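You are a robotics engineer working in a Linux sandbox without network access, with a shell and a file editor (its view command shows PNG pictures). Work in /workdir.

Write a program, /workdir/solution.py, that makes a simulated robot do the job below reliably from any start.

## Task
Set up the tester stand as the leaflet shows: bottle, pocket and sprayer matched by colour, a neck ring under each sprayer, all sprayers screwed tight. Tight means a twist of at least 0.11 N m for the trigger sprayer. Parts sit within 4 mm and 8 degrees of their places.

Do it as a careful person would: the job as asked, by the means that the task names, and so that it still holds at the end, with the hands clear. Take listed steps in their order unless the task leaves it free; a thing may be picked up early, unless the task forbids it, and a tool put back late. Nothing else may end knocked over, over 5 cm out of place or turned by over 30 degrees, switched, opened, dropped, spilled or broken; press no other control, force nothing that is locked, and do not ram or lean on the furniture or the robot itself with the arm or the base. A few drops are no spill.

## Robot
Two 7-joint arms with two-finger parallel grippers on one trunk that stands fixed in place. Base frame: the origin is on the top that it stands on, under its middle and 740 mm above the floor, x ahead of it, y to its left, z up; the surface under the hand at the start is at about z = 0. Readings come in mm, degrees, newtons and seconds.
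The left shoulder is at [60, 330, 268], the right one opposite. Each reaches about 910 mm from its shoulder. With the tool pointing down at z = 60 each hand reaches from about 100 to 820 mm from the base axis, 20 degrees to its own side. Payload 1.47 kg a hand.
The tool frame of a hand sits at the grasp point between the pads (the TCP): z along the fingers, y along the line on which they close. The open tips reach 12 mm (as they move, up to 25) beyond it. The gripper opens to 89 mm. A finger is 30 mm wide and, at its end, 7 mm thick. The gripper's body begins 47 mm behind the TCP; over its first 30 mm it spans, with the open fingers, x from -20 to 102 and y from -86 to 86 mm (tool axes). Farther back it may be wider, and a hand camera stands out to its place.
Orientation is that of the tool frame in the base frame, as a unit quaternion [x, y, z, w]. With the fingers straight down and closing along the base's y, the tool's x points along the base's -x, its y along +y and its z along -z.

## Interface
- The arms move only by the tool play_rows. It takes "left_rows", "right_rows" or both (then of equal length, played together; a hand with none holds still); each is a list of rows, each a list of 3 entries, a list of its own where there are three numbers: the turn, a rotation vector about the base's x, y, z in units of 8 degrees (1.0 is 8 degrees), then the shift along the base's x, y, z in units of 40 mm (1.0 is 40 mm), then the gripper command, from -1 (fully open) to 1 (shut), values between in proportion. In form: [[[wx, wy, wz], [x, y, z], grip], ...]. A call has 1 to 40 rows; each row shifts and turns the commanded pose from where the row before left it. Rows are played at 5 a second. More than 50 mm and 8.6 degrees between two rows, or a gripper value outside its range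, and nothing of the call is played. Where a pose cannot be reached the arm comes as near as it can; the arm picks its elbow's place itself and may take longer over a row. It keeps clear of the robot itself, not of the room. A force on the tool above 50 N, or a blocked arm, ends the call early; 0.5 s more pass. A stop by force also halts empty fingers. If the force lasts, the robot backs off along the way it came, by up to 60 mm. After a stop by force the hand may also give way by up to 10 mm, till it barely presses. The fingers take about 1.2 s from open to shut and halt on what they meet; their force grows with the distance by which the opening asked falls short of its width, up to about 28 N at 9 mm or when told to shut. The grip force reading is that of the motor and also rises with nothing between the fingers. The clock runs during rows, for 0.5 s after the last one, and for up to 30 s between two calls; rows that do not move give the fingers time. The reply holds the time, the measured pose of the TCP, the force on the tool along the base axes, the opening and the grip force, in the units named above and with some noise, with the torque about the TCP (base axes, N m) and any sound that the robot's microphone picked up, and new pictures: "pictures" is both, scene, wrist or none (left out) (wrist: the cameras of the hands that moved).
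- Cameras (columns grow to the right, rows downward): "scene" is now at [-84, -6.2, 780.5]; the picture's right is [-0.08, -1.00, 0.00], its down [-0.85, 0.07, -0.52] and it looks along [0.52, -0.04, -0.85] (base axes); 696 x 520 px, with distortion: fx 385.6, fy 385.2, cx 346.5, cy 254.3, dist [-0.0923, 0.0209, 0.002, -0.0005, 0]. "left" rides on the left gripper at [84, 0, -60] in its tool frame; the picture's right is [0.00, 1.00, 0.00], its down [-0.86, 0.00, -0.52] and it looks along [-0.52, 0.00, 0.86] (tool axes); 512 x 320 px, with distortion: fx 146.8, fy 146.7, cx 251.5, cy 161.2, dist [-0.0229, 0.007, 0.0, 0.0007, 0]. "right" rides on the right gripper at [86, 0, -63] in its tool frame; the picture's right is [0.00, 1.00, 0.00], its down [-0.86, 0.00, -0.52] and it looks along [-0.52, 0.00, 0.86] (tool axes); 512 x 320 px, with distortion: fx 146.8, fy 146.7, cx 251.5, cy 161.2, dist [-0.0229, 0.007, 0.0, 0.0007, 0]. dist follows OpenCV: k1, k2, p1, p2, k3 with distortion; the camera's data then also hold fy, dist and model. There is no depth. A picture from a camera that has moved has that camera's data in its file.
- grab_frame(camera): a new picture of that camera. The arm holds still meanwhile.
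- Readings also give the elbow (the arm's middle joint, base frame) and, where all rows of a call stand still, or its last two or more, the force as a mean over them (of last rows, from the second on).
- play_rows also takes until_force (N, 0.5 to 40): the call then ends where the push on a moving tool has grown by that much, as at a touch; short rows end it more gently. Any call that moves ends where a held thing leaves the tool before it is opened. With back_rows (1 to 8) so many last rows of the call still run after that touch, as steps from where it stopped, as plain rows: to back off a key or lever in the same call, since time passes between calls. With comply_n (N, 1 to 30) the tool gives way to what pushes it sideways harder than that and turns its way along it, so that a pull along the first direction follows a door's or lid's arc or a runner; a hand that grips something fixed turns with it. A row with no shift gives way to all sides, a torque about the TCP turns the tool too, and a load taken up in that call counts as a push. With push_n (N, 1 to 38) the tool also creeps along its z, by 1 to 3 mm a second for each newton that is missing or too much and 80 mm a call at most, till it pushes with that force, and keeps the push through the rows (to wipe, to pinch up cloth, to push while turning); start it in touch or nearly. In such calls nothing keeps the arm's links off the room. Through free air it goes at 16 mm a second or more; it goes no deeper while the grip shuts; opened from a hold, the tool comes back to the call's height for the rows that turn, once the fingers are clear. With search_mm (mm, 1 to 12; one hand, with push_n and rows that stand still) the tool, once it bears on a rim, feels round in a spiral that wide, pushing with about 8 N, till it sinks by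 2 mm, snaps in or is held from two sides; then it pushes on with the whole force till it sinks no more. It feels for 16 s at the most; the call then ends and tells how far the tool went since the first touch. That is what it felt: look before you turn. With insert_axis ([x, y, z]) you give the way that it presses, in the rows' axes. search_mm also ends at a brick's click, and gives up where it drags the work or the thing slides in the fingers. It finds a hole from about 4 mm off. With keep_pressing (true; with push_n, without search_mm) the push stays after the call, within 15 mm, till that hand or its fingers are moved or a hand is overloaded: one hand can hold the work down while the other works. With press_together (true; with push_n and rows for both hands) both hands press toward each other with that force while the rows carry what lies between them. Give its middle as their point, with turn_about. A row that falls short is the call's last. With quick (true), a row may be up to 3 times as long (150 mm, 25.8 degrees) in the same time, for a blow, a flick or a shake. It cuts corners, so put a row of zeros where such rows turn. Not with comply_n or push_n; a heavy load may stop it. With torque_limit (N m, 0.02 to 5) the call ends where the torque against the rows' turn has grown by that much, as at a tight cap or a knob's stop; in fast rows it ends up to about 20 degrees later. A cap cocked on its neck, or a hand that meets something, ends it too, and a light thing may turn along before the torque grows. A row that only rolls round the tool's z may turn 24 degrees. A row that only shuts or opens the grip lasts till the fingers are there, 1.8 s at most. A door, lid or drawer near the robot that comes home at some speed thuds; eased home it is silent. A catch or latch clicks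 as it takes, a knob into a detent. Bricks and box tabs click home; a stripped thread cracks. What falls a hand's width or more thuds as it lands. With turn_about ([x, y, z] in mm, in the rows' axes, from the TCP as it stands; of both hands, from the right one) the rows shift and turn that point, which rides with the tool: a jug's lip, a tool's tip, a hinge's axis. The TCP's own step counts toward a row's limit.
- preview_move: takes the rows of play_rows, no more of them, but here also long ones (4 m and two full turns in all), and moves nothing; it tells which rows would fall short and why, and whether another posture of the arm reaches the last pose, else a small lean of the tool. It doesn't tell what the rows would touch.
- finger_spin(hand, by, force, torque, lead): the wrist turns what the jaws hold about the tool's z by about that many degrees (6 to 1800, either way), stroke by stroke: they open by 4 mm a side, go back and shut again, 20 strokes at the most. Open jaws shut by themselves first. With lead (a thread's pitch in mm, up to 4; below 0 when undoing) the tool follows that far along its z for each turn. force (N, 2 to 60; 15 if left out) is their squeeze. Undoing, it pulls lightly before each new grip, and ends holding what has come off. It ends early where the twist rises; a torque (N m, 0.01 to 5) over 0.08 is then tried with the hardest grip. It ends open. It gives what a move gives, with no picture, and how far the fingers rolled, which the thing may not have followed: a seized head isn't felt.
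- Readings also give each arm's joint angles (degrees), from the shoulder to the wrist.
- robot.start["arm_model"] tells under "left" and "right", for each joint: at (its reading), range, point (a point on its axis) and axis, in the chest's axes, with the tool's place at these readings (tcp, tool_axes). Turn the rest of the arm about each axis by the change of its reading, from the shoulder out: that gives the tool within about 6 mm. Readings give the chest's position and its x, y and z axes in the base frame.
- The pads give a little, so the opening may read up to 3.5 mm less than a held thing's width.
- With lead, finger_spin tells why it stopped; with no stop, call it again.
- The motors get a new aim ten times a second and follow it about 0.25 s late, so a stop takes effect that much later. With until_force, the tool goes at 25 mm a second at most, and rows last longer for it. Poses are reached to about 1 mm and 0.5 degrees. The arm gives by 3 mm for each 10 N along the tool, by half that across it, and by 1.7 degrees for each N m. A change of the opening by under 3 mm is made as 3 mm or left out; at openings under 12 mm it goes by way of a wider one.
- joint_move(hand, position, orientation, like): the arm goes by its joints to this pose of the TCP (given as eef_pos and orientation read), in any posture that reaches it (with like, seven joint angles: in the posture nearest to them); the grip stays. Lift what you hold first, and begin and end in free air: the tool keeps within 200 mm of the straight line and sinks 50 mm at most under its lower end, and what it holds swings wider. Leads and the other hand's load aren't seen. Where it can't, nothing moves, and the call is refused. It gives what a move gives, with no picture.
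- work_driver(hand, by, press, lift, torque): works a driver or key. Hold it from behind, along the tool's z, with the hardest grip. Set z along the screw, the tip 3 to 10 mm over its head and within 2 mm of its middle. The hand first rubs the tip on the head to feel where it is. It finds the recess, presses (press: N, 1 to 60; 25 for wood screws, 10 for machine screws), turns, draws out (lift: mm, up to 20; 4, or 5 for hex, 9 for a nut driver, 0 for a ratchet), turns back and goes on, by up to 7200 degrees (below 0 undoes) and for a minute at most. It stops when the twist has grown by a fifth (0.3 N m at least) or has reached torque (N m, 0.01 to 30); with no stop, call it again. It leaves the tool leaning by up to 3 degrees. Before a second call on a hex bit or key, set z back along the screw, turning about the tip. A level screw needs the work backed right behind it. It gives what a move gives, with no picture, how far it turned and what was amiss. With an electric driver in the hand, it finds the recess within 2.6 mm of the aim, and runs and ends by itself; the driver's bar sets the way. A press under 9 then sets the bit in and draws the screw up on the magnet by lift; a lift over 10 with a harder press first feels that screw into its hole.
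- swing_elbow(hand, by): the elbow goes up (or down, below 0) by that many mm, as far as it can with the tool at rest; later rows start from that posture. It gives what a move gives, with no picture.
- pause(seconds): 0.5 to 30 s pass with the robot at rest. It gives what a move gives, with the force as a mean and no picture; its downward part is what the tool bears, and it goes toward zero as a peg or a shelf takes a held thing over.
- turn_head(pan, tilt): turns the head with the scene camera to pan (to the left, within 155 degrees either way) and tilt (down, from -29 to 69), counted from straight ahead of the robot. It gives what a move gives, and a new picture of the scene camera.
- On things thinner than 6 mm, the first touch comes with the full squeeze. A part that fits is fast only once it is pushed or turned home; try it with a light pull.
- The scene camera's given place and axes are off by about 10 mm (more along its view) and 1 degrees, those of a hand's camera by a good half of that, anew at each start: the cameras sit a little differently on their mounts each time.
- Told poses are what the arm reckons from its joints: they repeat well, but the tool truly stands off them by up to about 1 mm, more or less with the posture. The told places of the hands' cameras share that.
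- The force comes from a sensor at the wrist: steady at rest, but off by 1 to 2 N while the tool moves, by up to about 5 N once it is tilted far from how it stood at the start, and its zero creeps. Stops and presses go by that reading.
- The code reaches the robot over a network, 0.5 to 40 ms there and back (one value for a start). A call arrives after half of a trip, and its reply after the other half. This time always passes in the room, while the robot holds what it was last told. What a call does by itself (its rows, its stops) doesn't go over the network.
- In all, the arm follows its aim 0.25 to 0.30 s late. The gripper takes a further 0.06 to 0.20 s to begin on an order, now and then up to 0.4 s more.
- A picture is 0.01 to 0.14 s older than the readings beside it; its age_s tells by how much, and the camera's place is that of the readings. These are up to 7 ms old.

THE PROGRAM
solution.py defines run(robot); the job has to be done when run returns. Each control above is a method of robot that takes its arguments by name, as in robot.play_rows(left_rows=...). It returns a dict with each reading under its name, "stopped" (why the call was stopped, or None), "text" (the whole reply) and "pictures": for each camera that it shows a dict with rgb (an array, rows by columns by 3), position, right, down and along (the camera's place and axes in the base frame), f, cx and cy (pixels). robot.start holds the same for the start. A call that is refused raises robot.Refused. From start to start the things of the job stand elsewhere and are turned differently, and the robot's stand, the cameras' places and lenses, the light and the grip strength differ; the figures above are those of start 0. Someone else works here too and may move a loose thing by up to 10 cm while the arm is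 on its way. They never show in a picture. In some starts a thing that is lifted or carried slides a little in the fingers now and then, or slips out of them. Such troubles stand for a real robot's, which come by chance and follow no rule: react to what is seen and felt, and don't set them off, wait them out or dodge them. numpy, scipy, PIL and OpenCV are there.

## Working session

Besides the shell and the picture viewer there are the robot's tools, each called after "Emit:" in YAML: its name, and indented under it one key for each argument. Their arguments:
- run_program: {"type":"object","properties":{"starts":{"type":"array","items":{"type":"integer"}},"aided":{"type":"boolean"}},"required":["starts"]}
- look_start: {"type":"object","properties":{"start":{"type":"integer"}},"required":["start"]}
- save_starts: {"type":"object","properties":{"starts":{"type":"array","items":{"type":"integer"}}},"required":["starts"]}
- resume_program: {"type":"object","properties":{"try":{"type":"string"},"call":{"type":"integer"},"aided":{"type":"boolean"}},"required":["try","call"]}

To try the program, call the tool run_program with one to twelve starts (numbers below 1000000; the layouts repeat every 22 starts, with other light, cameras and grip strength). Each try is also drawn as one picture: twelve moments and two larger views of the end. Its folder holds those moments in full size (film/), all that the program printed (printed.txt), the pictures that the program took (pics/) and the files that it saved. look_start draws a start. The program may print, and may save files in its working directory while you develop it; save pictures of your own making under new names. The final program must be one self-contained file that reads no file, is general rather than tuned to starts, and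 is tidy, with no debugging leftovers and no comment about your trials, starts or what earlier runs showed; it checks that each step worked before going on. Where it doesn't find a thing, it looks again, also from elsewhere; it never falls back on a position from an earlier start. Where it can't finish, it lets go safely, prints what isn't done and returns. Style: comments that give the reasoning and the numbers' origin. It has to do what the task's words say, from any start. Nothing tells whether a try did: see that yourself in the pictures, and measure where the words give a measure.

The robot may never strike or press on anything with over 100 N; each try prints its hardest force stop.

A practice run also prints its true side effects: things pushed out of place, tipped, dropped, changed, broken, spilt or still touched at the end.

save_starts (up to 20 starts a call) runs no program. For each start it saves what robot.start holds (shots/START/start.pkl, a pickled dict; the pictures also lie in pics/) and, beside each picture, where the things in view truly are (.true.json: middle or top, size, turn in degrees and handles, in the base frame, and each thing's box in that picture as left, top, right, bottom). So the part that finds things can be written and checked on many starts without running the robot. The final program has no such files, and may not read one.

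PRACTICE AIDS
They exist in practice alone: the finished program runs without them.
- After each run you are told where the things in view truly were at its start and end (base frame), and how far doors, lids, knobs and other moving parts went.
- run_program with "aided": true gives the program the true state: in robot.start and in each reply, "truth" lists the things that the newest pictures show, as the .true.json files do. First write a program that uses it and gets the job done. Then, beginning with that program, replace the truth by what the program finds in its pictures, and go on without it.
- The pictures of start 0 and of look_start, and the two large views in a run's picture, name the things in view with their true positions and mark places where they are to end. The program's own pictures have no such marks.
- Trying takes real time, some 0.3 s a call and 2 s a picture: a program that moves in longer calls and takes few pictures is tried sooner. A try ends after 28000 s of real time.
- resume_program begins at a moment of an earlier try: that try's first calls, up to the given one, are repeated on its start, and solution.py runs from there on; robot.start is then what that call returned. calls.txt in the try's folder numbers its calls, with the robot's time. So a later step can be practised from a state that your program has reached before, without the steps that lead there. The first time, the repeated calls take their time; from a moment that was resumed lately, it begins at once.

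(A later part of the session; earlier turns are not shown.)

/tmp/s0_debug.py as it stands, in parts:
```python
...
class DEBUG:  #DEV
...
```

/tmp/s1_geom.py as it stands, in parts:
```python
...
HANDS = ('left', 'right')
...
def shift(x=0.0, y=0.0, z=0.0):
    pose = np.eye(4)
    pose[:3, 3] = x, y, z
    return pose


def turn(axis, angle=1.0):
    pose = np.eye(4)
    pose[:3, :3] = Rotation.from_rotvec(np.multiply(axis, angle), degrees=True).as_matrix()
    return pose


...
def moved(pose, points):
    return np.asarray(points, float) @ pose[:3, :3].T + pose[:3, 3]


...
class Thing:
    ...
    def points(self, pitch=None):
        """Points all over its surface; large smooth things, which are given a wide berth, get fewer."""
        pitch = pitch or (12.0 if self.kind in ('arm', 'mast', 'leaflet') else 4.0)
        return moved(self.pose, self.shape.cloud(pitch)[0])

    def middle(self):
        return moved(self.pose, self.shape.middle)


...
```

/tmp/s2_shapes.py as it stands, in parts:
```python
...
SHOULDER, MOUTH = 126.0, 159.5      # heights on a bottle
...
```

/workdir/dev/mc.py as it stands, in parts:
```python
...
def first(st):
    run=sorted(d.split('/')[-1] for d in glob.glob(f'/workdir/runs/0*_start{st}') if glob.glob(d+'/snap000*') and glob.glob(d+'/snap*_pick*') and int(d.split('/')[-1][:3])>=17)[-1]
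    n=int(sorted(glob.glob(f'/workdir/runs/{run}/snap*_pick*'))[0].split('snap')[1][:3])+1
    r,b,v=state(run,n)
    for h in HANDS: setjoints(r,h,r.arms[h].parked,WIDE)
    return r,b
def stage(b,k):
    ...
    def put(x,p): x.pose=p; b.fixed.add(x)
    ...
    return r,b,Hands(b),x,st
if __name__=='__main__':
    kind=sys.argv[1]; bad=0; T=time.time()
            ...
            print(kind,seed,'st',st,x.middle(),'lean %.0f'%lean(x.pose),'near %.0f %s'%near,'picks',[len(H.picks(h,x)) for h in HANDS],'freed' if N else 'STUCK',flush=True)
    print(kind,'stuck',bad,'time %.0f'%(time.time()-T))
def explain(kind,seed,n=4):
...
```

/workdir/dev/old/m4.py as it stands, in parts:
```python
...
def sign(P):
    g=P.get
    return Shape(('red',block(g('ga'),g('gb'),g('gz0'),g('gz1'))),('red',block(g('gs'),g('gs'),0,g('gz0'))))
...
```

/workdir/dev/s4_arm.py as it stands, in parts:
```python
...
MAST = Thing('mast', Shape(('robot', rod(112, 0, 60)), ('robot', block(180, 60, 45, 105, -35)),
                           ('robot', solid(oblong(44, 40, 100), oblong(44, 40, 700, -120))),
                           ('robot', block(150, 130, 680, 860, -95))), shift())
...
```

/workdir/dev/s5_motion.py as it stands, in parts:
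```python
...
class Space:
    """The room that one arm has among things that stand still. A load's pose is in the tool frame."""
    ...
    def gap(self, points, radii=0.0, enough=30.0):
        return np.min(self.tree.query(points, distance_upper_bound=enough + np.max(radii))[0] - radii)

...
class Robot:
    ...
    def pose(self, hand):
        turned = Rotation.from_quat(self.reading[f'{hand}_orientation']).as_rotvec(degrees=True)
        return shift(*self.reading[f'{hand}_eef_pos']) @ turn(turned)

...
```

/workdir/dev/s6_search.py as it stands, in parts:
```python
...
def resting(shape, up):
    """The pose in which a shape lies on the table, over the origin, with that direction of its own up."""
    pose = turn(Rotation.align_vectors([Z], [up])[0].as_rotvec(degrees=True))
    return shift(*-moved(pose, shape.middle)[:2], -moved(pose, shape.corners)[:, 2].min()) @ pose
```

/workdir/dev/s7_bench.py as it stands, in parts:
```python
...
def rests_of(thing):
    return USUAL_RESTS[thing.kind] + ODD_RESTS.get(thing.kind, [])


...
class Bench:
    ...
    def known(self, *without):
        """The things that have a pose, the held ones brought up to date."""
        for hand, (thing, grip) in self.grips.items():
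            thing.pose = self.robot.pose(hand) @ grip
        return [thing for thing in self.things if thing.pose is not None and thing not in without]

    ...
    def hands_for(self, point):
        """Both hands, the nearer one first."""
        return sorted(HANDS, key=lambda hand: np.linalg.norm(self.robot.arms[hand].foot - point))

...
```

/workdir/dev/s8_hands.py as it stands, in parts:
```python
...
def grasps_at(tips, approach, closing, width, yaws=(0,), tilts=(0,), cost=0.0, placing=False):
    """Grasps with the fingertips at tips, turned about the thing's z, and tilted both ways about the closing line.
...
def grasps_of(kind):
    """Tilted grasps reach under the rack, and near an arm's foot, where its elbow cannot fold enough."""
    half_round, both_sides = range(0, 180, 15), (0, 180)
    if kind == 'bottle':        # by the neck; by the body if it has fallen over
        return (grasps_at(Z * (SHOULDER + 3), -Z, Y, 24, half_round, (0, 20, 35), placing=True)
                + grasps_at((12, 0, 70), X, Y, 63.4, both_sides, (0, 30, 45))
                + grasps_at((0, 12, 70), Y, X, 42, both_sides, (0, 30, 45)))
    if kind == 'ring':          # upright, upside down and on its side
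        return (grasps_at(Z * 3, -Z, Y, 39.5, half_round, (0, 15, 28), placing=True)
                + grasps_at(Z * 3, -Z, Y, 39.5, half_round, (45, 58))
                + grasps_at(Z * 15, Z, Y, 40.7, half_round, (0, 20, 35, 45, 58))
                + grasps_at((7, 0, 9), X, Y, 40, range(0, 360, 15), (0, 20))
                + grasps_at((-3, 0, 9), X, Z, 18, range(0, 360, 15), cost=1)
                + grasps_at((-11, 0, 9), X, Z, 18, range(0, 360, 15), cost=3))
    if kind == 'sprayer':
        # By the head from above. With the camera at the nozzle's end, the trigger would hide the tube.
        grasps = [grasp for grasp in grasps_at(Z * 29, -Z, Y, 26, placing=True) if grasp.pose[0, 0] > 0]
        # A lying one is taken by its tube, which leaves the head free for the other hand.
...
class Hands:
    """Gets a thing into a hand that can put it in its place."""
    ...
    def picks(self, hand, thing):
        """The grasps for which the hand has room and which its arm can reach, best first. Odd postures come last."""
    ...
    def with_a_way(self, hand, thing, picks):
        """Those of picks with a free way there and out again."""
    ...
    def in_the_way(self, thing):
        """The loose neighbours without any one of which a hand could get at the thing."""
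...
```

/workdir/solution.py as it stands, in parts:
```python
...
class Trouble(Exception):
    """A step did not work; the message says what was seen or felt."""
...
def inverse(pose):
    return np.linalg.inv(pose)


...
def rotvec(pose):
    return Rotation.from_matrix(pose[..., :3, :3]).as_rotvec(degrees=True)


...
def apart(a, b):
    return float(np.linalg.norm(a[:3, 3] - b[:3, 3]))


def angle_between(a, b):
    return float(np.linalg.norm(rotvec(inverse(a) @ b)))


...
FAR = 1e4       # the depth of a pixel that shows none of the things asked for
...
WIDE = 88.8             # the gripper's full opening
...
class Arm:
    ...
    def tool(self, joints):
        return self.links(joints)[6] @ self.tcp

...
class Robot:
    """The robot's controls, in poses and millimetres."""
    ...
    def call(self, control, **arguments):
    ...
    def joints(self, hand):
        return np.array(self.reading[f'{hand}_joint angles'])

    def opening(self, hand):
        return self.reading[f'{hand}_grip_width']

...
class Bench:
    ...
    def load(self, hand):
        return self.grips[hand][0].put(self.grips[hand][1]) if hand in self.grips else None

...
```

```bash
cd /workdir/dev; cat > mc4.py <<'EOF'
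# things that lie against the leaflet
from mc import *
DEBUG.save=False; DEBUG.log=lambda *a:None
def case4(kind,seed):
    g=np.random.default_rng(seed); st=(0,3,4,5,7,8,9,10,11,12,13)[seed%11]; r,b=first(st)
    x=stage(b,{'bottle':g.integers(4),'ring':4+g.integers(4),'sprayer':8+g.integers(4),'post':12,'sign':13}[kind])
    L=b.leaflet.pose; n=L[:3,:3]@moved(turn(Y,29),-X)
    sp=Space(None,b.known(x,b.leaflet)+[MAST])
    for _ in range(200):
        if kind=='bottle' and g.random()<0.6:
            roll=g.choice([0,35,61,61,61,90]); up=moved(turn(Z,roll*g.choice([1,-1])),X); yaw=90+180*g.integers(2)+g.normal()*6
            q=resting(x.shape,up); q=turn(Z,yaw-math.degrees(math.atan2(q[1,2],q[0,2])))@q
            if roll not in(0,90) and (q[:3,1]*np.sign(q[2,1]))[0]<0: continue
        else:
            R=rests_of(x); up=X if kind=='post' else R[g.integers(len(R))][0]; q=turn(Z,g.uniform(0,360))@resting(x.shape,up)
        q=L@shift(-200,g.uniform(-200,200))@q
        d=((x.put(q).points()-L[:3,3])@n).min()-2.5
        q=shift(*L[:3,0]*d/abs(n@L[:3,0]))@q
        if sp.gap(x.put(q).points())>3: break
    x.pose=q; return r,b,Hands(b),x,st
if __name__=='__main__':
    kind=sys.argv[1]; bad=0; T=time.time()
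    for seed in range(int(sys.argv[2]),int(sys.argv[3])):
        r,b,H,x,st=case4(kind,seed); t0=time.time()
        if not any(any(H.with_a_way(h,x,H.picks(h,x))) for h in b.hands_for(x.middle())):
            N=H.in_the_way(x); bad+=not N
            print(kind,seed,x.middle(),'up',np.round(x.pose[2,:3]*10),'axis',np.round(x.pose[:3,2]*10),'picks',[len(H.picks(h,x)) for h in HANDS],'freed' if N else 'STUCK','%.0fs'%(time.time()-t0),flush=True)
    print(kind,'stuck',bad,'time %.0f'%(time.time()-T))
EOF
export OMP_NUM_THREADS=1 OPENBLAS_NUM_THREADS=1; (timeout 500 python mc4.py bottle 0 40 > /tmp/a.txt 2>&1 &  timeout 500 python mc4.py sign 0 40 > /tmp/b.txt 2>&1; wait); cat /tmp/a.txt /tmp/b.txt
```

```text
bottle 0 [561.6 576.5  31.8] up [ 8.  6. -0.] axis [ 1. 10. -0.] picks [0, 0] STUCK 1s
bottle 1 [563.7 270.9  32.3] up [  0. -10.  -0.] axis [  1. -10.  -0.] picks [0, 0] STUCK 1s
bottle 15 [575.5 187.6  34.6] up [5. 9. 0.] axis [-1. 10.  0.] picks [0, 0] STUCK 1s
bottle 17 [519.  547.7  22.2] up [10. -0. -0.] axis [ 4.  9. -0.] picks [0, 0] STUCK 1s
bottle 19 [370.6 455.4  32.3] up [ -0. -10.   0.] axis [ 0. 10.  0.] picks [2, 0] STUCK 12s
bottle 25 [551.4 357.9  22.2] up [10. -0.  0.] axis [-0. 10.  0.] picks [0, 0] STUCK 1s
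bottle 26 [565.  199.   32.3] up [  0. -10.  -0.] axis [  2. -10.  -0.] picks [0, 0] STUCK 1s
bottle 28 [506.8 413.6  32.3] up [-0. 10.  0.] axis [  0. -10.   0.] picks [0, 0] STUCK 1s
bottle 29 [513.1 346.2  34.6] up [5. 9. 0.] axis [-1. 10.  0.] picks [0, 0] STUCK 1s
bottle 30 [389.9 513.7  34.6] up [ 5. -9. -0.] axis [ -1. -10.  -0.] picks [0, 0] STUCK 1s
bottle 32 [576.6 563.9  34.6] up [5. 9. 0.] axis [ 1. 10.  0.] picks [1, 0] STUCK 8s
bottle 34 [563.6 417.   32.3] up [-0. 10. -0.] axis [  1. -10.  -0.] picks [0, 0] STUCK 1s
bottle 35 [434.6 541.2  22.2] up [10. -0.  0.] axis [-9.  5.  0.] picks [0, 0] freed 9s
bottle 39 [564.3 704.6  34.6] up [ 5.  9. -0.] axis [ 3. 10. -0.] picks [0, 0] STUCK 1s
bottle stuck 13 time 224
sign stuck 0 time 122
```

```bash
cd /workdir/dev; python - <<'EOF'
p='s8_hands.py'; t=open(p).read()
old="""    if kind == 'bottle':        # by the neck; by the body if it has fallen over
        return (grasps_at(Z * (SHOULDER + 3), -Z, Y, 24, half_round, (0, 20, 35), placing=True)
                + grasps_at((12, 0, 70), X, Y, 63.4, both_sides, (0, 30, 45))
                + grasps_at((0, 12, 70), Y, X, 42, both_sides, (0, 30, 45)))
"""
new="""    if kind == 'bottle':
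        # By the neck; by the body if it has fallen over; across the neck if the body lies against something.
        return (grasps_at(Z * (SHOULDER + 3), -Z, Y, 24, half_round, (0, 20, 35), placing=True)
                + grasps_at((12, 0, 70), X, Y, 63.4, both_sides, (0, 30, 45))
                + grasps_at((0, 12, 70), Y, X, 42, both_sides, (0, 30, 45))
                + grasps_at((10, 0, SHOULDER + 21), X, Y, 24, range(0, 360, 15), (0, 30), cost=5))
"""
assert old in t; open(p,'w').write(t.replace(old,new))
EOF
export OMP_NUM_THREADS=1 OPENBLAS_NUM_THREADS=1; (timeout 560 python mc4.py bottle 0 40 > /tmp/a.txt 2>&1 &  timeout 560 python mc4.py bottle 40 80 > /tmp/b.txt 2>&1; wait); cat /tmp/a.txt /tmp/b.txt
```

```text
bottle 28 [506.8 413.6  32.3] up [-0. 10.  0.] axis [  0. -10.   0.] picks [0, 0] STUCK 2s
bottle 35 [434.6 541.2  22.2] up [10. -0.  0.] axis [-9.  5.  0.] picks [0, 0] freed 24s
bottle stuck 1 time 347
bottle stuck 0 time 371
```

```bash
cd /workdir/dev; python -c "
import json; print(json.load(open('../runs/051_start125/pics/000_left.json'))['position'])"
cat > drop.py <<'EOF'


# ---- practice only: lets things fall on the way, to exercise the recovery
class DROP:
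    rng = None; left = None; done = set(); P = dict(bottle=1, ring=0.6, sprayer=1, post=1, sign=1); SKIP = []; FAR = dict(bottle=450, ring=400, sprayer=450, post=450, sign=450)
_play, _swing, _grip = Robot.play, Robot.swing, Hands.grip
def _grip2(self, hand, thing, grasp):
    _grip(self, hand, thing, grasp)
    cam = self.robot.controls.start['pictures']['left']['position']
    if DROP.rng is None: DROP.rng = np.random.default_rng(int(abs(np.sum(cam)) * 1000))
    DROP.left = None
    if any(math.dist(cam, s) < 0.3 for s in DROP.SKIP): return
    if thing not in DROP.done and len(self.bench.grips) == 1 and thing not in DEBUG.job.screwed:
        DROP.done.add(thing)
        if DROP.rng.random() < DROP.P[thing.kind]: DROP.left = DROP.rng.uniform(30, DROP.FAR[thing.kind])
def _dropping(self, hand, poses):
    if DROP.left is None or list(DEBUG.bench.grips) != [hand]: return None
    last = self.pose(hand)
    for k, p in enumerate(poses):
        DROP.left -= apart(last, p); last = p
        if DROP.left < 0: break
    else: return None
    DROP.left = None
    shut, wide = (float(np.clip(1 - 2 * o / WIDE, -1, 1)) for o in (self.asked[hand], self.opening(hand) + 9))
    P = [self.pose(hand), *poses[:k + 3]]
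    rows = [[(rotvec(b @ inverse(a)) / 8).tolist(), ((b - a)[:3, 3] / 40).tolist(), wide if i >= k - 1 else shut] for i, (a, b) in enumerate(itertools.pairwise(P + P[-1:] * 5))]
    for first in range(0, len(rows), 40): self.call('play_rows', **{f'{hand}_rows': rows[first:first + 40]})
    _play(self, hand, [], rest=4)
    DEBUG.log('FORCED DROP', DEBUG.bench.grips[hand][0].name, self.pose(hand)[:3, 3], self.opening(hand))
    return 'stopped (forced drop)'
def _play2(self, hand, poses, rest=2, **options):
    return _dropping(self, hand, poses) or _play(self, hand, poses, rest, **options)
def _swing2(self, hand, posture):
    arm, start = self.arms[hand], self.joints(hand)
    if DROP.left is not None:
        for count in range(2, 200):
            poses = [arm.tool(j) for j in np.linspace(start, posture, count)]
            if all(apart(a, b) < 45 and angle_between(a, b) < 8 for a, b in itertools.pairwise([self.pose(hand)] + poses[1:])): break
        if stopped := _dropping(self, hand, poses[1:]): raise Trouble(stopped)
    _swing(self, hand, posture)
Robot.play, Robot.swing, Hands.grip = _play2, _swing2, _grip2
EOF
cat > bd.sh <<'EOF'
#!/bin/bash
# debug build with forced drops; extra lines as arguments
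cd /workdir/dev; python build.py; cat drop.py >> ../solution.py; for l in "$@"; do echo "$l" >> ../solution.py; done; python -c "import ast;ast.parse(open('/workdir/solution.py').read())"
EOF
chmod +x bd.sh; ./bd.sh "DROP.SKIP=[$(python -c "import json; print(json.load(open('../runs/051_start125/pics/000_left.json'))['position'])")]"; tail -2 ../solution.py; df -h /workdir | tail -1; du -sh ../runs
```

```text
[304.1, 31.8, 376.5]
2340 lines
Robot.play, Robot.swing, Hands.grip = _play2, _swing2, _grip2
DROP.SKIP=[[304.1, 31.8, 376.5]]
/dev/vda        252G  6.5G   75G   9% /
5.0G	../runs
```

Emit:
run_program:
  starts: [125,132,133,134,135,136,137,138]
  aided: true

```text
start 125: the program ran to its end; ended at 1726 s after 905 calls; force stops 0; side effects: none; picture: runs/052_start125/film.png
truly, at the start (base frame, mm): spray bottle middle [331.0, 100.0, 80.0], turned 133.0 degrees; neck ring middle [315.0, -278.0, 9.0], turned 106.0 degrees; spray bottle middle [405.0, 333.0, 80.0], turned 173.0 degrees; neck ring middle [232.0, -355.0, 9.0], turned -32.0 degrees; spray bottle middle [475.0, 130.0, 80.0], turned 15.0 degrees; neck ring middle [302.0, -353.0, 9.0], turned -13.0 degrees; spray bottle middle [312.0, 261.0, 80.0], turned -159.0 degrees; neck ring middle [313.0, -526.0, 9.0], turned -136.0 degrees; square post middle [164.0, -103.0, 8.0], turned -119.0 degrees; tester sign middle [107.0, 124.0, 45.0], turned 45.0 degrees; trigger sprayer middle [372.0, -430.0, 96.0], turned -90.0 degrees; trigger sprayer middle [464.0, -202.0, 18.0], turned -118.0 degrees; trigger sprayer middle [404.0, -471.0, 18.0], turned -49.0 degrees; trigger sprayer middle [454.0, -386.0, 18.0], turned 125.0 degrees; leaflet middle [630.0, 317.0, 133.0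], turned -89.0 degrees
truly, at the end (base frame, mm): spray bottle middle [408.0, -42.0, 118.0], turned 87.0 degrees; neck ring middle [408.0, -42.0, 173.0], turned 13.0 degrees; spray bottle middle [408.0, -159.0, 118.0], turned 87.0 degrees; neck ring middle [292.0, -43.0, 143.0], turned -36.0 degrees; spray bottle middle [292.0, -42.0, 88.0], turned 87.0 degrees; neck ring middle [407.0, -159.0, 173.0], turned -113.0 degrees; spray bottle middle [292.0, -158.0, 88.0], turned 87.0 degrees; neck ring middle [292.0, -158.0, 143.0], turned 13.0 degrees; square post middle [350.0, -99.0, 133.0], turned -90.0 degrees; tester sign middle [349.0, -99.0, 283.0], turned -89.0 degrees; trigger sprayer middle [400.0, -42.0, 158.0], turned -90.0 degrees; trigger sprayer middle [400.0, -158.0, 158.0], turned -90.0 degrees; trigger sprayer middle [284.0, -43.0, 128.0], turned -88.0 degrees; trigger sprayer middle [284.0, -159.0, 128.0], turned -89.0 degrees

start 132: the program ran to its end; ended at 2653 s after 735 calls; force stops 0; side effects: none; picture: runs/052_start132/film.png
truly, at the start (base frame, mm): spray bottle middle [362.0, 150.0, 80.0], turned 9.0 degrees; neck ring middle [199.0, -247.0, 9.0], turned -180.0 degrees; spray bottle middle [381.0, 350.0, 80.0], turned -119.0 degrees; neck ring middle [317.0, -308.0, 9.0], turned -59.0 degrees; spray bottle middle [448.0, 240.0, 80.0], turned -176.0 degrees; neck ring middle [277.0, -376.0, 9.0], turned -93.0 degrees; spray bottle middle [228.0, 248.0, 80.0], turned -109.0 degrees; neck ring middle [337.0, -449.0, 9.0], turned 16.0 degrees; square post middle [258.0, -16.0, 8.0], turned -104.0 degrees; tester sign middle [505.0, 360.0, 45.0], turned -123.0 degrees; trigger sprayer middle [531.0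, -331.0, 18.0], turned -164.0 degrees; trigger sprayer middle [412.0, -192.0, 17.0], turned 88.0 degrees; trigger sprayer middle [422.0, -440.0, 96.0], turned -90.0 degrees; trigger sprayer middle [422.0, -320.0, 96.0], turned -90.0 degrees
truly, at the end (base frame, mm): spray bottle middle [458.0, 9.0, 118.0], turned 89.0 degrees; neck ring middle [199.0, -247.0, 9.0], turned -180.0 degrees; spray bottle middle [459.0, -108.0, 118.0], turned 89.0 degrees; neck ring middle [317.0, -308.0, 9.0], turned -59.0 degrees; spray bottle middle [341.0, 8.0, 88.0], turned 90.0 degrees; neck ring middle [277.0, -376.0, 9.0], turned -93.0 degrees; spray bottle middle [161.0, 244.0, 22.0], turned -72.0 degrees; neck ring middle [337.0, -449.0, 9.0], turned 16.0 degrees; square post middle [258.0, -16.0, 8.0], turned -104.0 degrees; tester sign middle [505.0, 360.0, 45.0], turned -123.0 degrees; trigger sprayer middle [531.0, -331.0, 18.0], turned -164.0 degrees; trigger sprayer middle [412.0, -192.0, 17.0], turned 88.0 degrees; trigger sprayer middle [422.0, -440.0, 96.0], turned -90.0 degrees; trigger sprayer middle [422.0, -320.0, 96.0], turned -90.0 degrees
Stopped: no hand can get at the white bottle. Not done: the white bottle in its pocket; a ring on the blue bottle; a ring on the green bottle; a ring on the red bottle; a ring on the white bottle; the white sprayer tight on its bottle; the red sprayer tight on its bottle; the green sprayer tight on its bottle; the blue sprayer tight on its bottle; the post in its socket; the sign on the post.

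start 133: the program ran to its end; ended at 777 s after 314 calls; force stops 0; side effects: none; picture: runs/052_start133/film.png
truly, at the start (base frame, mm): spray bottle middle [309.0, 147.0, 80.0], turned 60.0 degrees; neck ring middle [338.0, -225.0, 9.0], turned -7.0 degrees; spray bottle middle [357.0, 445.0, 80.0], turned 164.0 degrees; neck ring middle [331.0, -306.0, 9.0], turned -151.0 degrees; spray bottle middle [420.0, 136.0, 80.0], turned -134.0 degrees; neck ring middle [269.0, -378.0, 9.0], turned 62.0 degrees; spray bottle middle [329.0, 294.0, 80.0], turned -141.0 degrees; neck ring middle [299.0, -489.0, 9.0], turned 43.0 degrees; square post middle [220.0, 15.0, 8.0], turned -86.0 degrees; tester sign middle [85.0, 181.0, 45.0], turned 49.0 degrees; trigger sprayer middle [354.0, -371.0, 18.0], turned -61.0 degrees; trigger sprayer middle [442.0, -209.0, 21.0], turned 148.0 degrees; trigger sprayer middle [410.0, -527.0, 18.0], turned 169.0 degrees; trigger sprayer middle [506.0, -315.0, 18.0], turned -58.0 degrees; leaflet middle [677.0, 350.0, 133.0], turned -92.0 degrees
truly, at the end (base frame, mm): spray bottle middle [459.0, 8.0, 118.0], turned -91.0 degrees; neck ring middle [331.0, -266.0, 9.0], turned -30.0 degrees; spray bottle middle [458.0, -107.0, 118.0], turned -89.0 degrees; neck ring middle [331.0, -308.0, 9.0], turned -149.0 degrees; spray bottle middle [342.0, 8.0, 88.0], turned -91.0 degrees; neck ring middle [269.0, -378.0, 9.0], turned 62.0 degrees; spray bottle middle [375.0, -187.0, 35.0], turned -169.0 degrees; neck ring middle [299.0, -489.0, 9.0], turned 43.0 degrees; square post middle [220.0, 15.0, 8.0], turned -86.0 degrees; tester sign middle [85.0, 181.0, 45.0], turned 49.0 degrees; trigger sprayer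 middle [354.0, -371.0, 18.0], turned -61.0 degrees; trigger sprayer middle [456.0, -201.0, 15.0], turned 46.0 degrees; trigger sprayer middle [410.0, -527.0, 18.0], turned 169.0 degrees; trigger sprayer middle [506.0, -315.0, 18.0], turned -58.0 degrees
Stopped: no hand can get at the white bottle. Not done: the white bottle in its pocket; a ring on the blue bottle; a ring on the green bottle; a ring on the red bottle; a ring on the white bottle; the white sprayer tight on its bottle; the red sprayer tight on its bottle; the green sprayer tight on its bottle; the blue sprayer tight on its bottle; the post in its socket; the sign on the post.

start 134: the program ran to its end; ended at 4155 s after 1820 calls; force stops 0; side effects: none; picture: runs/052_start134/film.png
truly, at the start (base frame, mm): spray bottle middle [339.0, 250.0, 80.0], turned -114.0 degrees; neck ring middle [303.0, -175.0, 9.0], turned 32.0 degrees; spray bottle middle [360.0, 452.0, 80.0], turned -162.0 degrees; neck ring middle [233.0, -251.0, 9.0], turned 99.0 degrees; spray bottle middle [514.0, 249.0, 80.0], turned -63.0 degrees; neck ring middle [196.0, -361.0, 9.0], turned -167.0 degrees; spray bottle middle [238.0, 328.0, 80.0], turned -32.0 degrees; neck ring middle [321.0, -372.0, 9.0], turned 54.0 degrees; square post middle [240.0, 25.0, 8.0], turned -91.0 degrees; tester sign middle [143.0, 102.0, 45.0], turned -102.0 degrees; trigger sprayer middle [323.0, -293.0, 18.0], turned 5.0 degrees; trigger sprayer middle [411.0, -120.0, 18.0], turned 168.0 degrees; trigger sprayer middle [427.0, -433.0, 15.0], turned -120.0 degrees; trigger sprayer middle [422.0, -220.0, 96.0], turned -90.0 degrees; leaflet middle [667.0, 441.0, 133.0], turned -89.0 degrees
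truly, at the end (base frame, mm): spray bottle middle [458.0, 108.0, 118.0], turned -93.0 degrees; neck ring middle [342.0, -9.0, 143.0], turned -43.0 degrees; spray bottle middle [458.0, -8.0, 118.0], turned -93.0 degrees; neck ring middle [457.0, 108.0, 173.0], turned 13.0 degrees; spray bottle middle [342.0, 108.0, 88.0], turned -93.0 degrees; neck ring middle [342.0, 108.0, 143.0], turned -97.0 degrees; spray bottle middle [342.0, -8.0, 88.0], turned 87.0 degrees; neck ring middle [458.0, -7.0, 173.0], turned 122.0 degrees; square post middle [400.0, 50.0, 133.0], turned -179.0 degrees; tester sign middle [399.0, 51.0, 283.0], turned -89.0 degrees; trigger sprayer middle [450.0, 107.0, 158.0], turned -89.0 degrees; trigger sprayer middle [450.0, -8.0, 158.0], turned -90.0 degrees; trigger sprayer middle [334.0, 108.0, 128.0], turned -89.0 degrees; trigger sprayer middle [334.0, -9.0, 128.0], turned -87.0 degrees

start 135: the program ran to its end; ended at 4812 s after 1209 calls; force stops 0; side effects: none; picture: runs/052_start135/film.png
truly, at the start (base frame, mm): spray bottle middle [302.0, 161.0, 80.0], turned 113.0 degrees; neck ring middle [338.0, -193.0, 9.0], turned -120.0 degrees; spray bottle middle [415.0, 324.0, 80.0], turned 88.0 degrees; neck ring middle [247.0, -269.0, 9.0], turned 94.0 degrees; spray bottle middle [443.0, 159.0, 80.0], turned 76.0 degrees; neck ring middle [170.0, -417.0, 9.0], turned -95.0 degrees; spray bottle middle [286.0, 277.0, 80.0], turned -68.0 degrees; neck ring middle [268.0, -458.0, 9.0], turned -64.0 degrees; square post middle [229.0, -108.0, 8.0], turned -81.0 degrees; tester sign middle [196.0, 289.0, 45.0], turned 66.0 degrees; trigger sprayer middle [422.0, -380.0, 96.0], turned -90.0 degrees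; trigger sprayer middle [422.0, -260.0, 96.0], turned -90.0 degrees; trigger sprayer middle [405.0, -477.0, 18.0], turned -130.0 degrees; trigger sprayer middle [422.0, -320.0, 96.0], turned -90.0 degrees; leaflet middle [677.0, 302.0, 133.0], turned -90.0 degrees
truly, at the end (base frame, mm): spray bottle middle [458.0, 9.0, 118.0], turned -88.0 degrees; neck ring middle [344.0, -194.0, 9.0], turned -119.0 degrees; spray bottle middle [459.0, -108.0, 118.0], turned -90.0 degrees; neck ring middle [247.0, -269.0, 9.0], turned 94.0 degrees; spray bottle middle [156.0, -181.0, 22.0], turned -100.0 degrees; neck ring middle [170.0, -417.0, 9.0], turned -95.0 degrees; spray bottle middle [251.0, 370.0, 32.0], turned -159.0 degrees; neck ring middle [268.0, -458.0, 9.0], turned -64.0 degrees; square post middle [233.0, -107.0, 8.0], turned -97.0 degrees; tester sign middle [196.0, 289.0, 45.0], turned 66.0 degrees; trigger sprayer middle [422.0, -380.0, 96.0], turned -90.0 degrees; trigger sprayer middle [422.0, -260.0, 96.0], turned -90.0 degrees; trigger sprayer middle [405.0, -477.0, 18.0], turned -130.0 degrees; trigger sprayer middle [422.0, -320.0, 96.0], turned -90.0 degrees
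Stopped: no hand can get at the white bottle. Not done: the white bottle in its pocket; the red bottle in its pocket; a ring on the blue bottle; a ring on the green bottle; a ring on the red bottle; a ring on the white bottle; the white sprayer tight on its bottle; the red sprayer tight on its bottle; the green sprayer tight on its bottle; the blue sprayer tight on its bottle; the post in its socket; the sign on the post.

start 136: the program ran to its end; ended at 4576 s after 1094 calls; force stops 0; side effects: ts bottle green on the floor; picture: runs/052_start136/film.png
truly, at the start (base frame, mm): spray bottle middle [312.0, 524.0, 80.0], turned -54.0 degrees; neck ring middle [181.0, 90.0, 9.0], turned 80.0 degrees; spray bottle middle [365.0, 616.0, 80.0], turned -142.0 degrees; neck ring middle [292.0, -30.0, 9.0], turned -48.0 degrees; spray bottle middle [402.0, 441.0, 80.0], turned -54.0 degrees; neck ring middle [133.0, -52.0, 9.0], turned 107.0 degrees; spray bottle middle [252.0, 656.0, 80.0], turned 143.0 degrees; neck ring middle [329.0, -309.0, 9.0], turned -174.0 degrees; square post middle [255.0, 269.0, 8.0], turned -115.0 degrees; tester sign middle [155.0, 552.0, 45.0], turned -115.0 degrees; trigger sprayer middle [422.0, -80.0, 96.0], turned -90.0 degrees; trigger sprayer middle [422.0, 40.0, 96.0], turned -90.0 degrees; trigger sprayer middle [443.0, -289.0, 18.0], turned 162.0 degrees; trigger sprayer middle [422.0, -20.0, 96.0], turned -90.0 degrees
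truly, at the end (base frame, mm): spray bottle middle [458.0, 308.0, 118.0], turned 88.0 degrees; neck ring middle [181.0, 90.0, 9.0], turned 80.0 degrees; neck ring middle [292.0, -30.0, 9.0], turned -48.0 degrees; spray bottle middle [343.0, 308.0, 88.0], turned 89.0 degrees; neck ring middle [133.0, -52.0, 9.0], turned 107.0 degrees; spray bottle middle [343.0, 192.0, 88.0], turned 91.0 degrees; neck ring middle [329.0, -309.0, 9.0], turned -174.0 degrees; square post middle [256.0, 269.0, 8.0], turned -1.0 degrees; tester sign middle [155.0, 552.0, 45.0], turned -115.0 degrees; trigger sprayer middle [422.0, -80.0, 96.0], turned -90.0 degrees; trigger sprayer middle [422.0, 40.0, 96.0], turned -90.0 degrees; trigger sprayer middle [443.0, -289.0, 18.0], turned 162.0 degrees; trigger sprayer middle [422.0, -20.0, 96.0], turned -90.0 degrees
Stopped: the green bottle was not found. Not done: the green bottle in its pocket; a ring on the blue bottle; a ring on the green bottle; a ring on the red bottle; a ring on the white bottle; the white sprayer tight on its bottle; the red sprayer tight on its bottle; the green sprayer tight on its bottle; the blue sprayer tight on its bottle; the post in its socket; the sign on the post.

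start 137: the program ran to its end; ended at 6199 s after 1949 calls; force stops 0; side effects: ts sprayer green on the floor; picture: runs/052_start137/film.png
truly, at the start (base frame, mm): spray bottle middle [366.0, 196.0, 80.0], turned 152.0 degrees; neck ring middle [299.0, -146.0, 9.0], turned -78.0 degrees; spray bottle middle [461.0, 402.0, 80.0], turned -123.0 degrees; neck ring middle [130.0, -89.0, 9.0], turned -105.0 degrees; spray bottle middle [502.0, 245.0, 80.0], turned -62.0 degrees; neck ring middle [93.0, -234.0, 9.0], turned -24.0 degrees; spray bottle middle [255.0, 297.0, 80.0], turned -92.0 degrees; neck ring middle [259.0, -317.0, 9.0], turned 119.0 degrees; square post middle [230.0, 52.0, 8.0], turned -107.0 degrees; tester sign middle [233.0, 406.0, 45.0], turned -162.0 degrees; trigger sprayer middle [409.0, -307.0, 18.0], turned 127.0 degrees; trigger sprayer middle [422.0, -160.0, 96.0], turned -90.0 degrees; trigger sprayer middle [400.0, -443.0, 18.0], turned 166.0 degrees; trigger sprayer middle [422.0, -220.0, 96.0], turned -90.0 degrees; leaflet middle [670.0, 484.0, 133.0], turned -88.0 degrees
truly, at the end (base frame, mm): spray bottle middle [458.0, 108.0, 118.0], turned 87.0 degrees; neck ring middle [458.0, 107.0, 173.0], turned 69.0 degrees; spray bottle middle [458.0, -9.0, 118.0], turned -91.0 degrees; neck ring middle [342.0, -7.0, 143.0], turned 131.0 degrees; spray bottle middle [342.0, 108.0, 88.0], turned -93.0 degrees; neck ring middle [342.0, 108.0, 143.0], turned 14.0 degrees; spray bottle middle [342.0, -7.0, 88.0], turned 92.0 degrees; neck ring middle [457.0, -9.0, 173.0], turned 12.0 degrees; square post middle [205.0, 131.0, 8.0], turned 167.0 degrees; tester sign middle [233.0, 406.0, 45.0], turned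 -162.0 degrees; trigger sprayer middle [450.0, 108.0, 158.0], turned -88.0 degrees; trigger sprayer middle [-367.0, -130.0, -722.0], turned 3.0 degrees; trigger sprayer middle [334.0, 108.0, 128.0], turned -88.0 degrees; trigger sprayer middle [428.0, -219.0, 102.0], turned -112.0 degrees
Stopped: the white sprayer did not come free. Not done: the white sprayer tight on its bottle; the green sprayer tight on its bottle; the post in its socket; the sign on the post.

start 138: the program ran to its end; ended at 974 s after 337 calls; force stops 0; side effects: none; picture: runs/052_start138/film.png
truly, at the start (base frame, mm): spray bottle middle [276.0, 282.0, 80.0], turned -28.0 degrees; neck ring middle [232.0, -106.0, 9.0], turned 157.0 degrees; spray bottle middle [265.0, 560.0, 80.0], turned -130.0 degrees; neck ring middle [269.0, -183.0, 9.0], turned 73.0 degrees; spray bottle middle [375.0, 336.0, 80.0], turned -65.0 degrees; neck ring middle [192.0, -252.0, 9.0], turned -70.0 degrees; spray bottle middle [369.0, 446.0, 80.0], turned -104.0 degrees; neck ring middle [178.0, -363.0, 9.0], turned -145.0 degrees; square post middle [167.0, 114.0, 8.0], turned -118.0 degrees; tester sign middle [183.0, 430.0, 45.0], turned 42.0 degrees; trigger sprayer middle [372.0, -230.0, 96.0], turned -90.0 degrees; trigger sprayer middle [372.0, -110.0, 96.0], turned -90.0 degrees; trigger sprayer middle [304.0, -357.0, 18.0], turned -42.0 degrees; trigger sprayer middle [372.0, -170.0, 96.0], turned -90.0 degrees; leaflet middle [537.0, 550.0, 133.0], turned -94.0 degrees
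truly, at the end (base frame, mm): spray bottle middle [408.0, 159.0, 118.0], turned -88.0 degrees; neck ring middle [232.0, -106.0, 9.0], turned 157.0 degrees; spray bottle middle [408.0, 43.0, 118.0], turned -89.0 degrees; neck ring middle [269.0, -183.0, 9.0], turned 73.0 degrees; spray bottle middle [291.0, 158.0, 88.0], turned -90.0 degrees; neck ring middle [192.0, -252.0, 9.0], turned -70.0 degrees; spray bottle middle [252.0, 406.0, 22.0], turned -77.0 degrees; neck ring middle [178.0, -363.0, 9.0], turned -145.0 degrees; square post middle [165.0, 114.0, 8.0], turned -109.0 degrees; tester sign middle [177.0, 437.0, 45.0], turned 40.0 degrees; trigger sprayer middle [372.0, -230.0, 96.0], turned -90.0 degrees; trigger sprayer middle [372.0, -110.0, 96.0], turned -90.0 degrees; trigger sprayer middle [304.0, -357.0, 18.0], turned -42.0 degrees; trigger sprayer middle [372.0, -170.0, 96.0], turned -90.0 degrees
Stopped: no hand can get at the white bottle. Not done: the white bottle in its pocket; a ring on the blue bottle; a ring on the green bottle; a ring on the red bottle; a ring on the white bottle; the white sprayer tight on its bottle; the red sprayer tight on its bottle; the green sprayer tight on its bottle; the blue sprayer tight on its bottle; the post in its socket; the sign on the post.
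```

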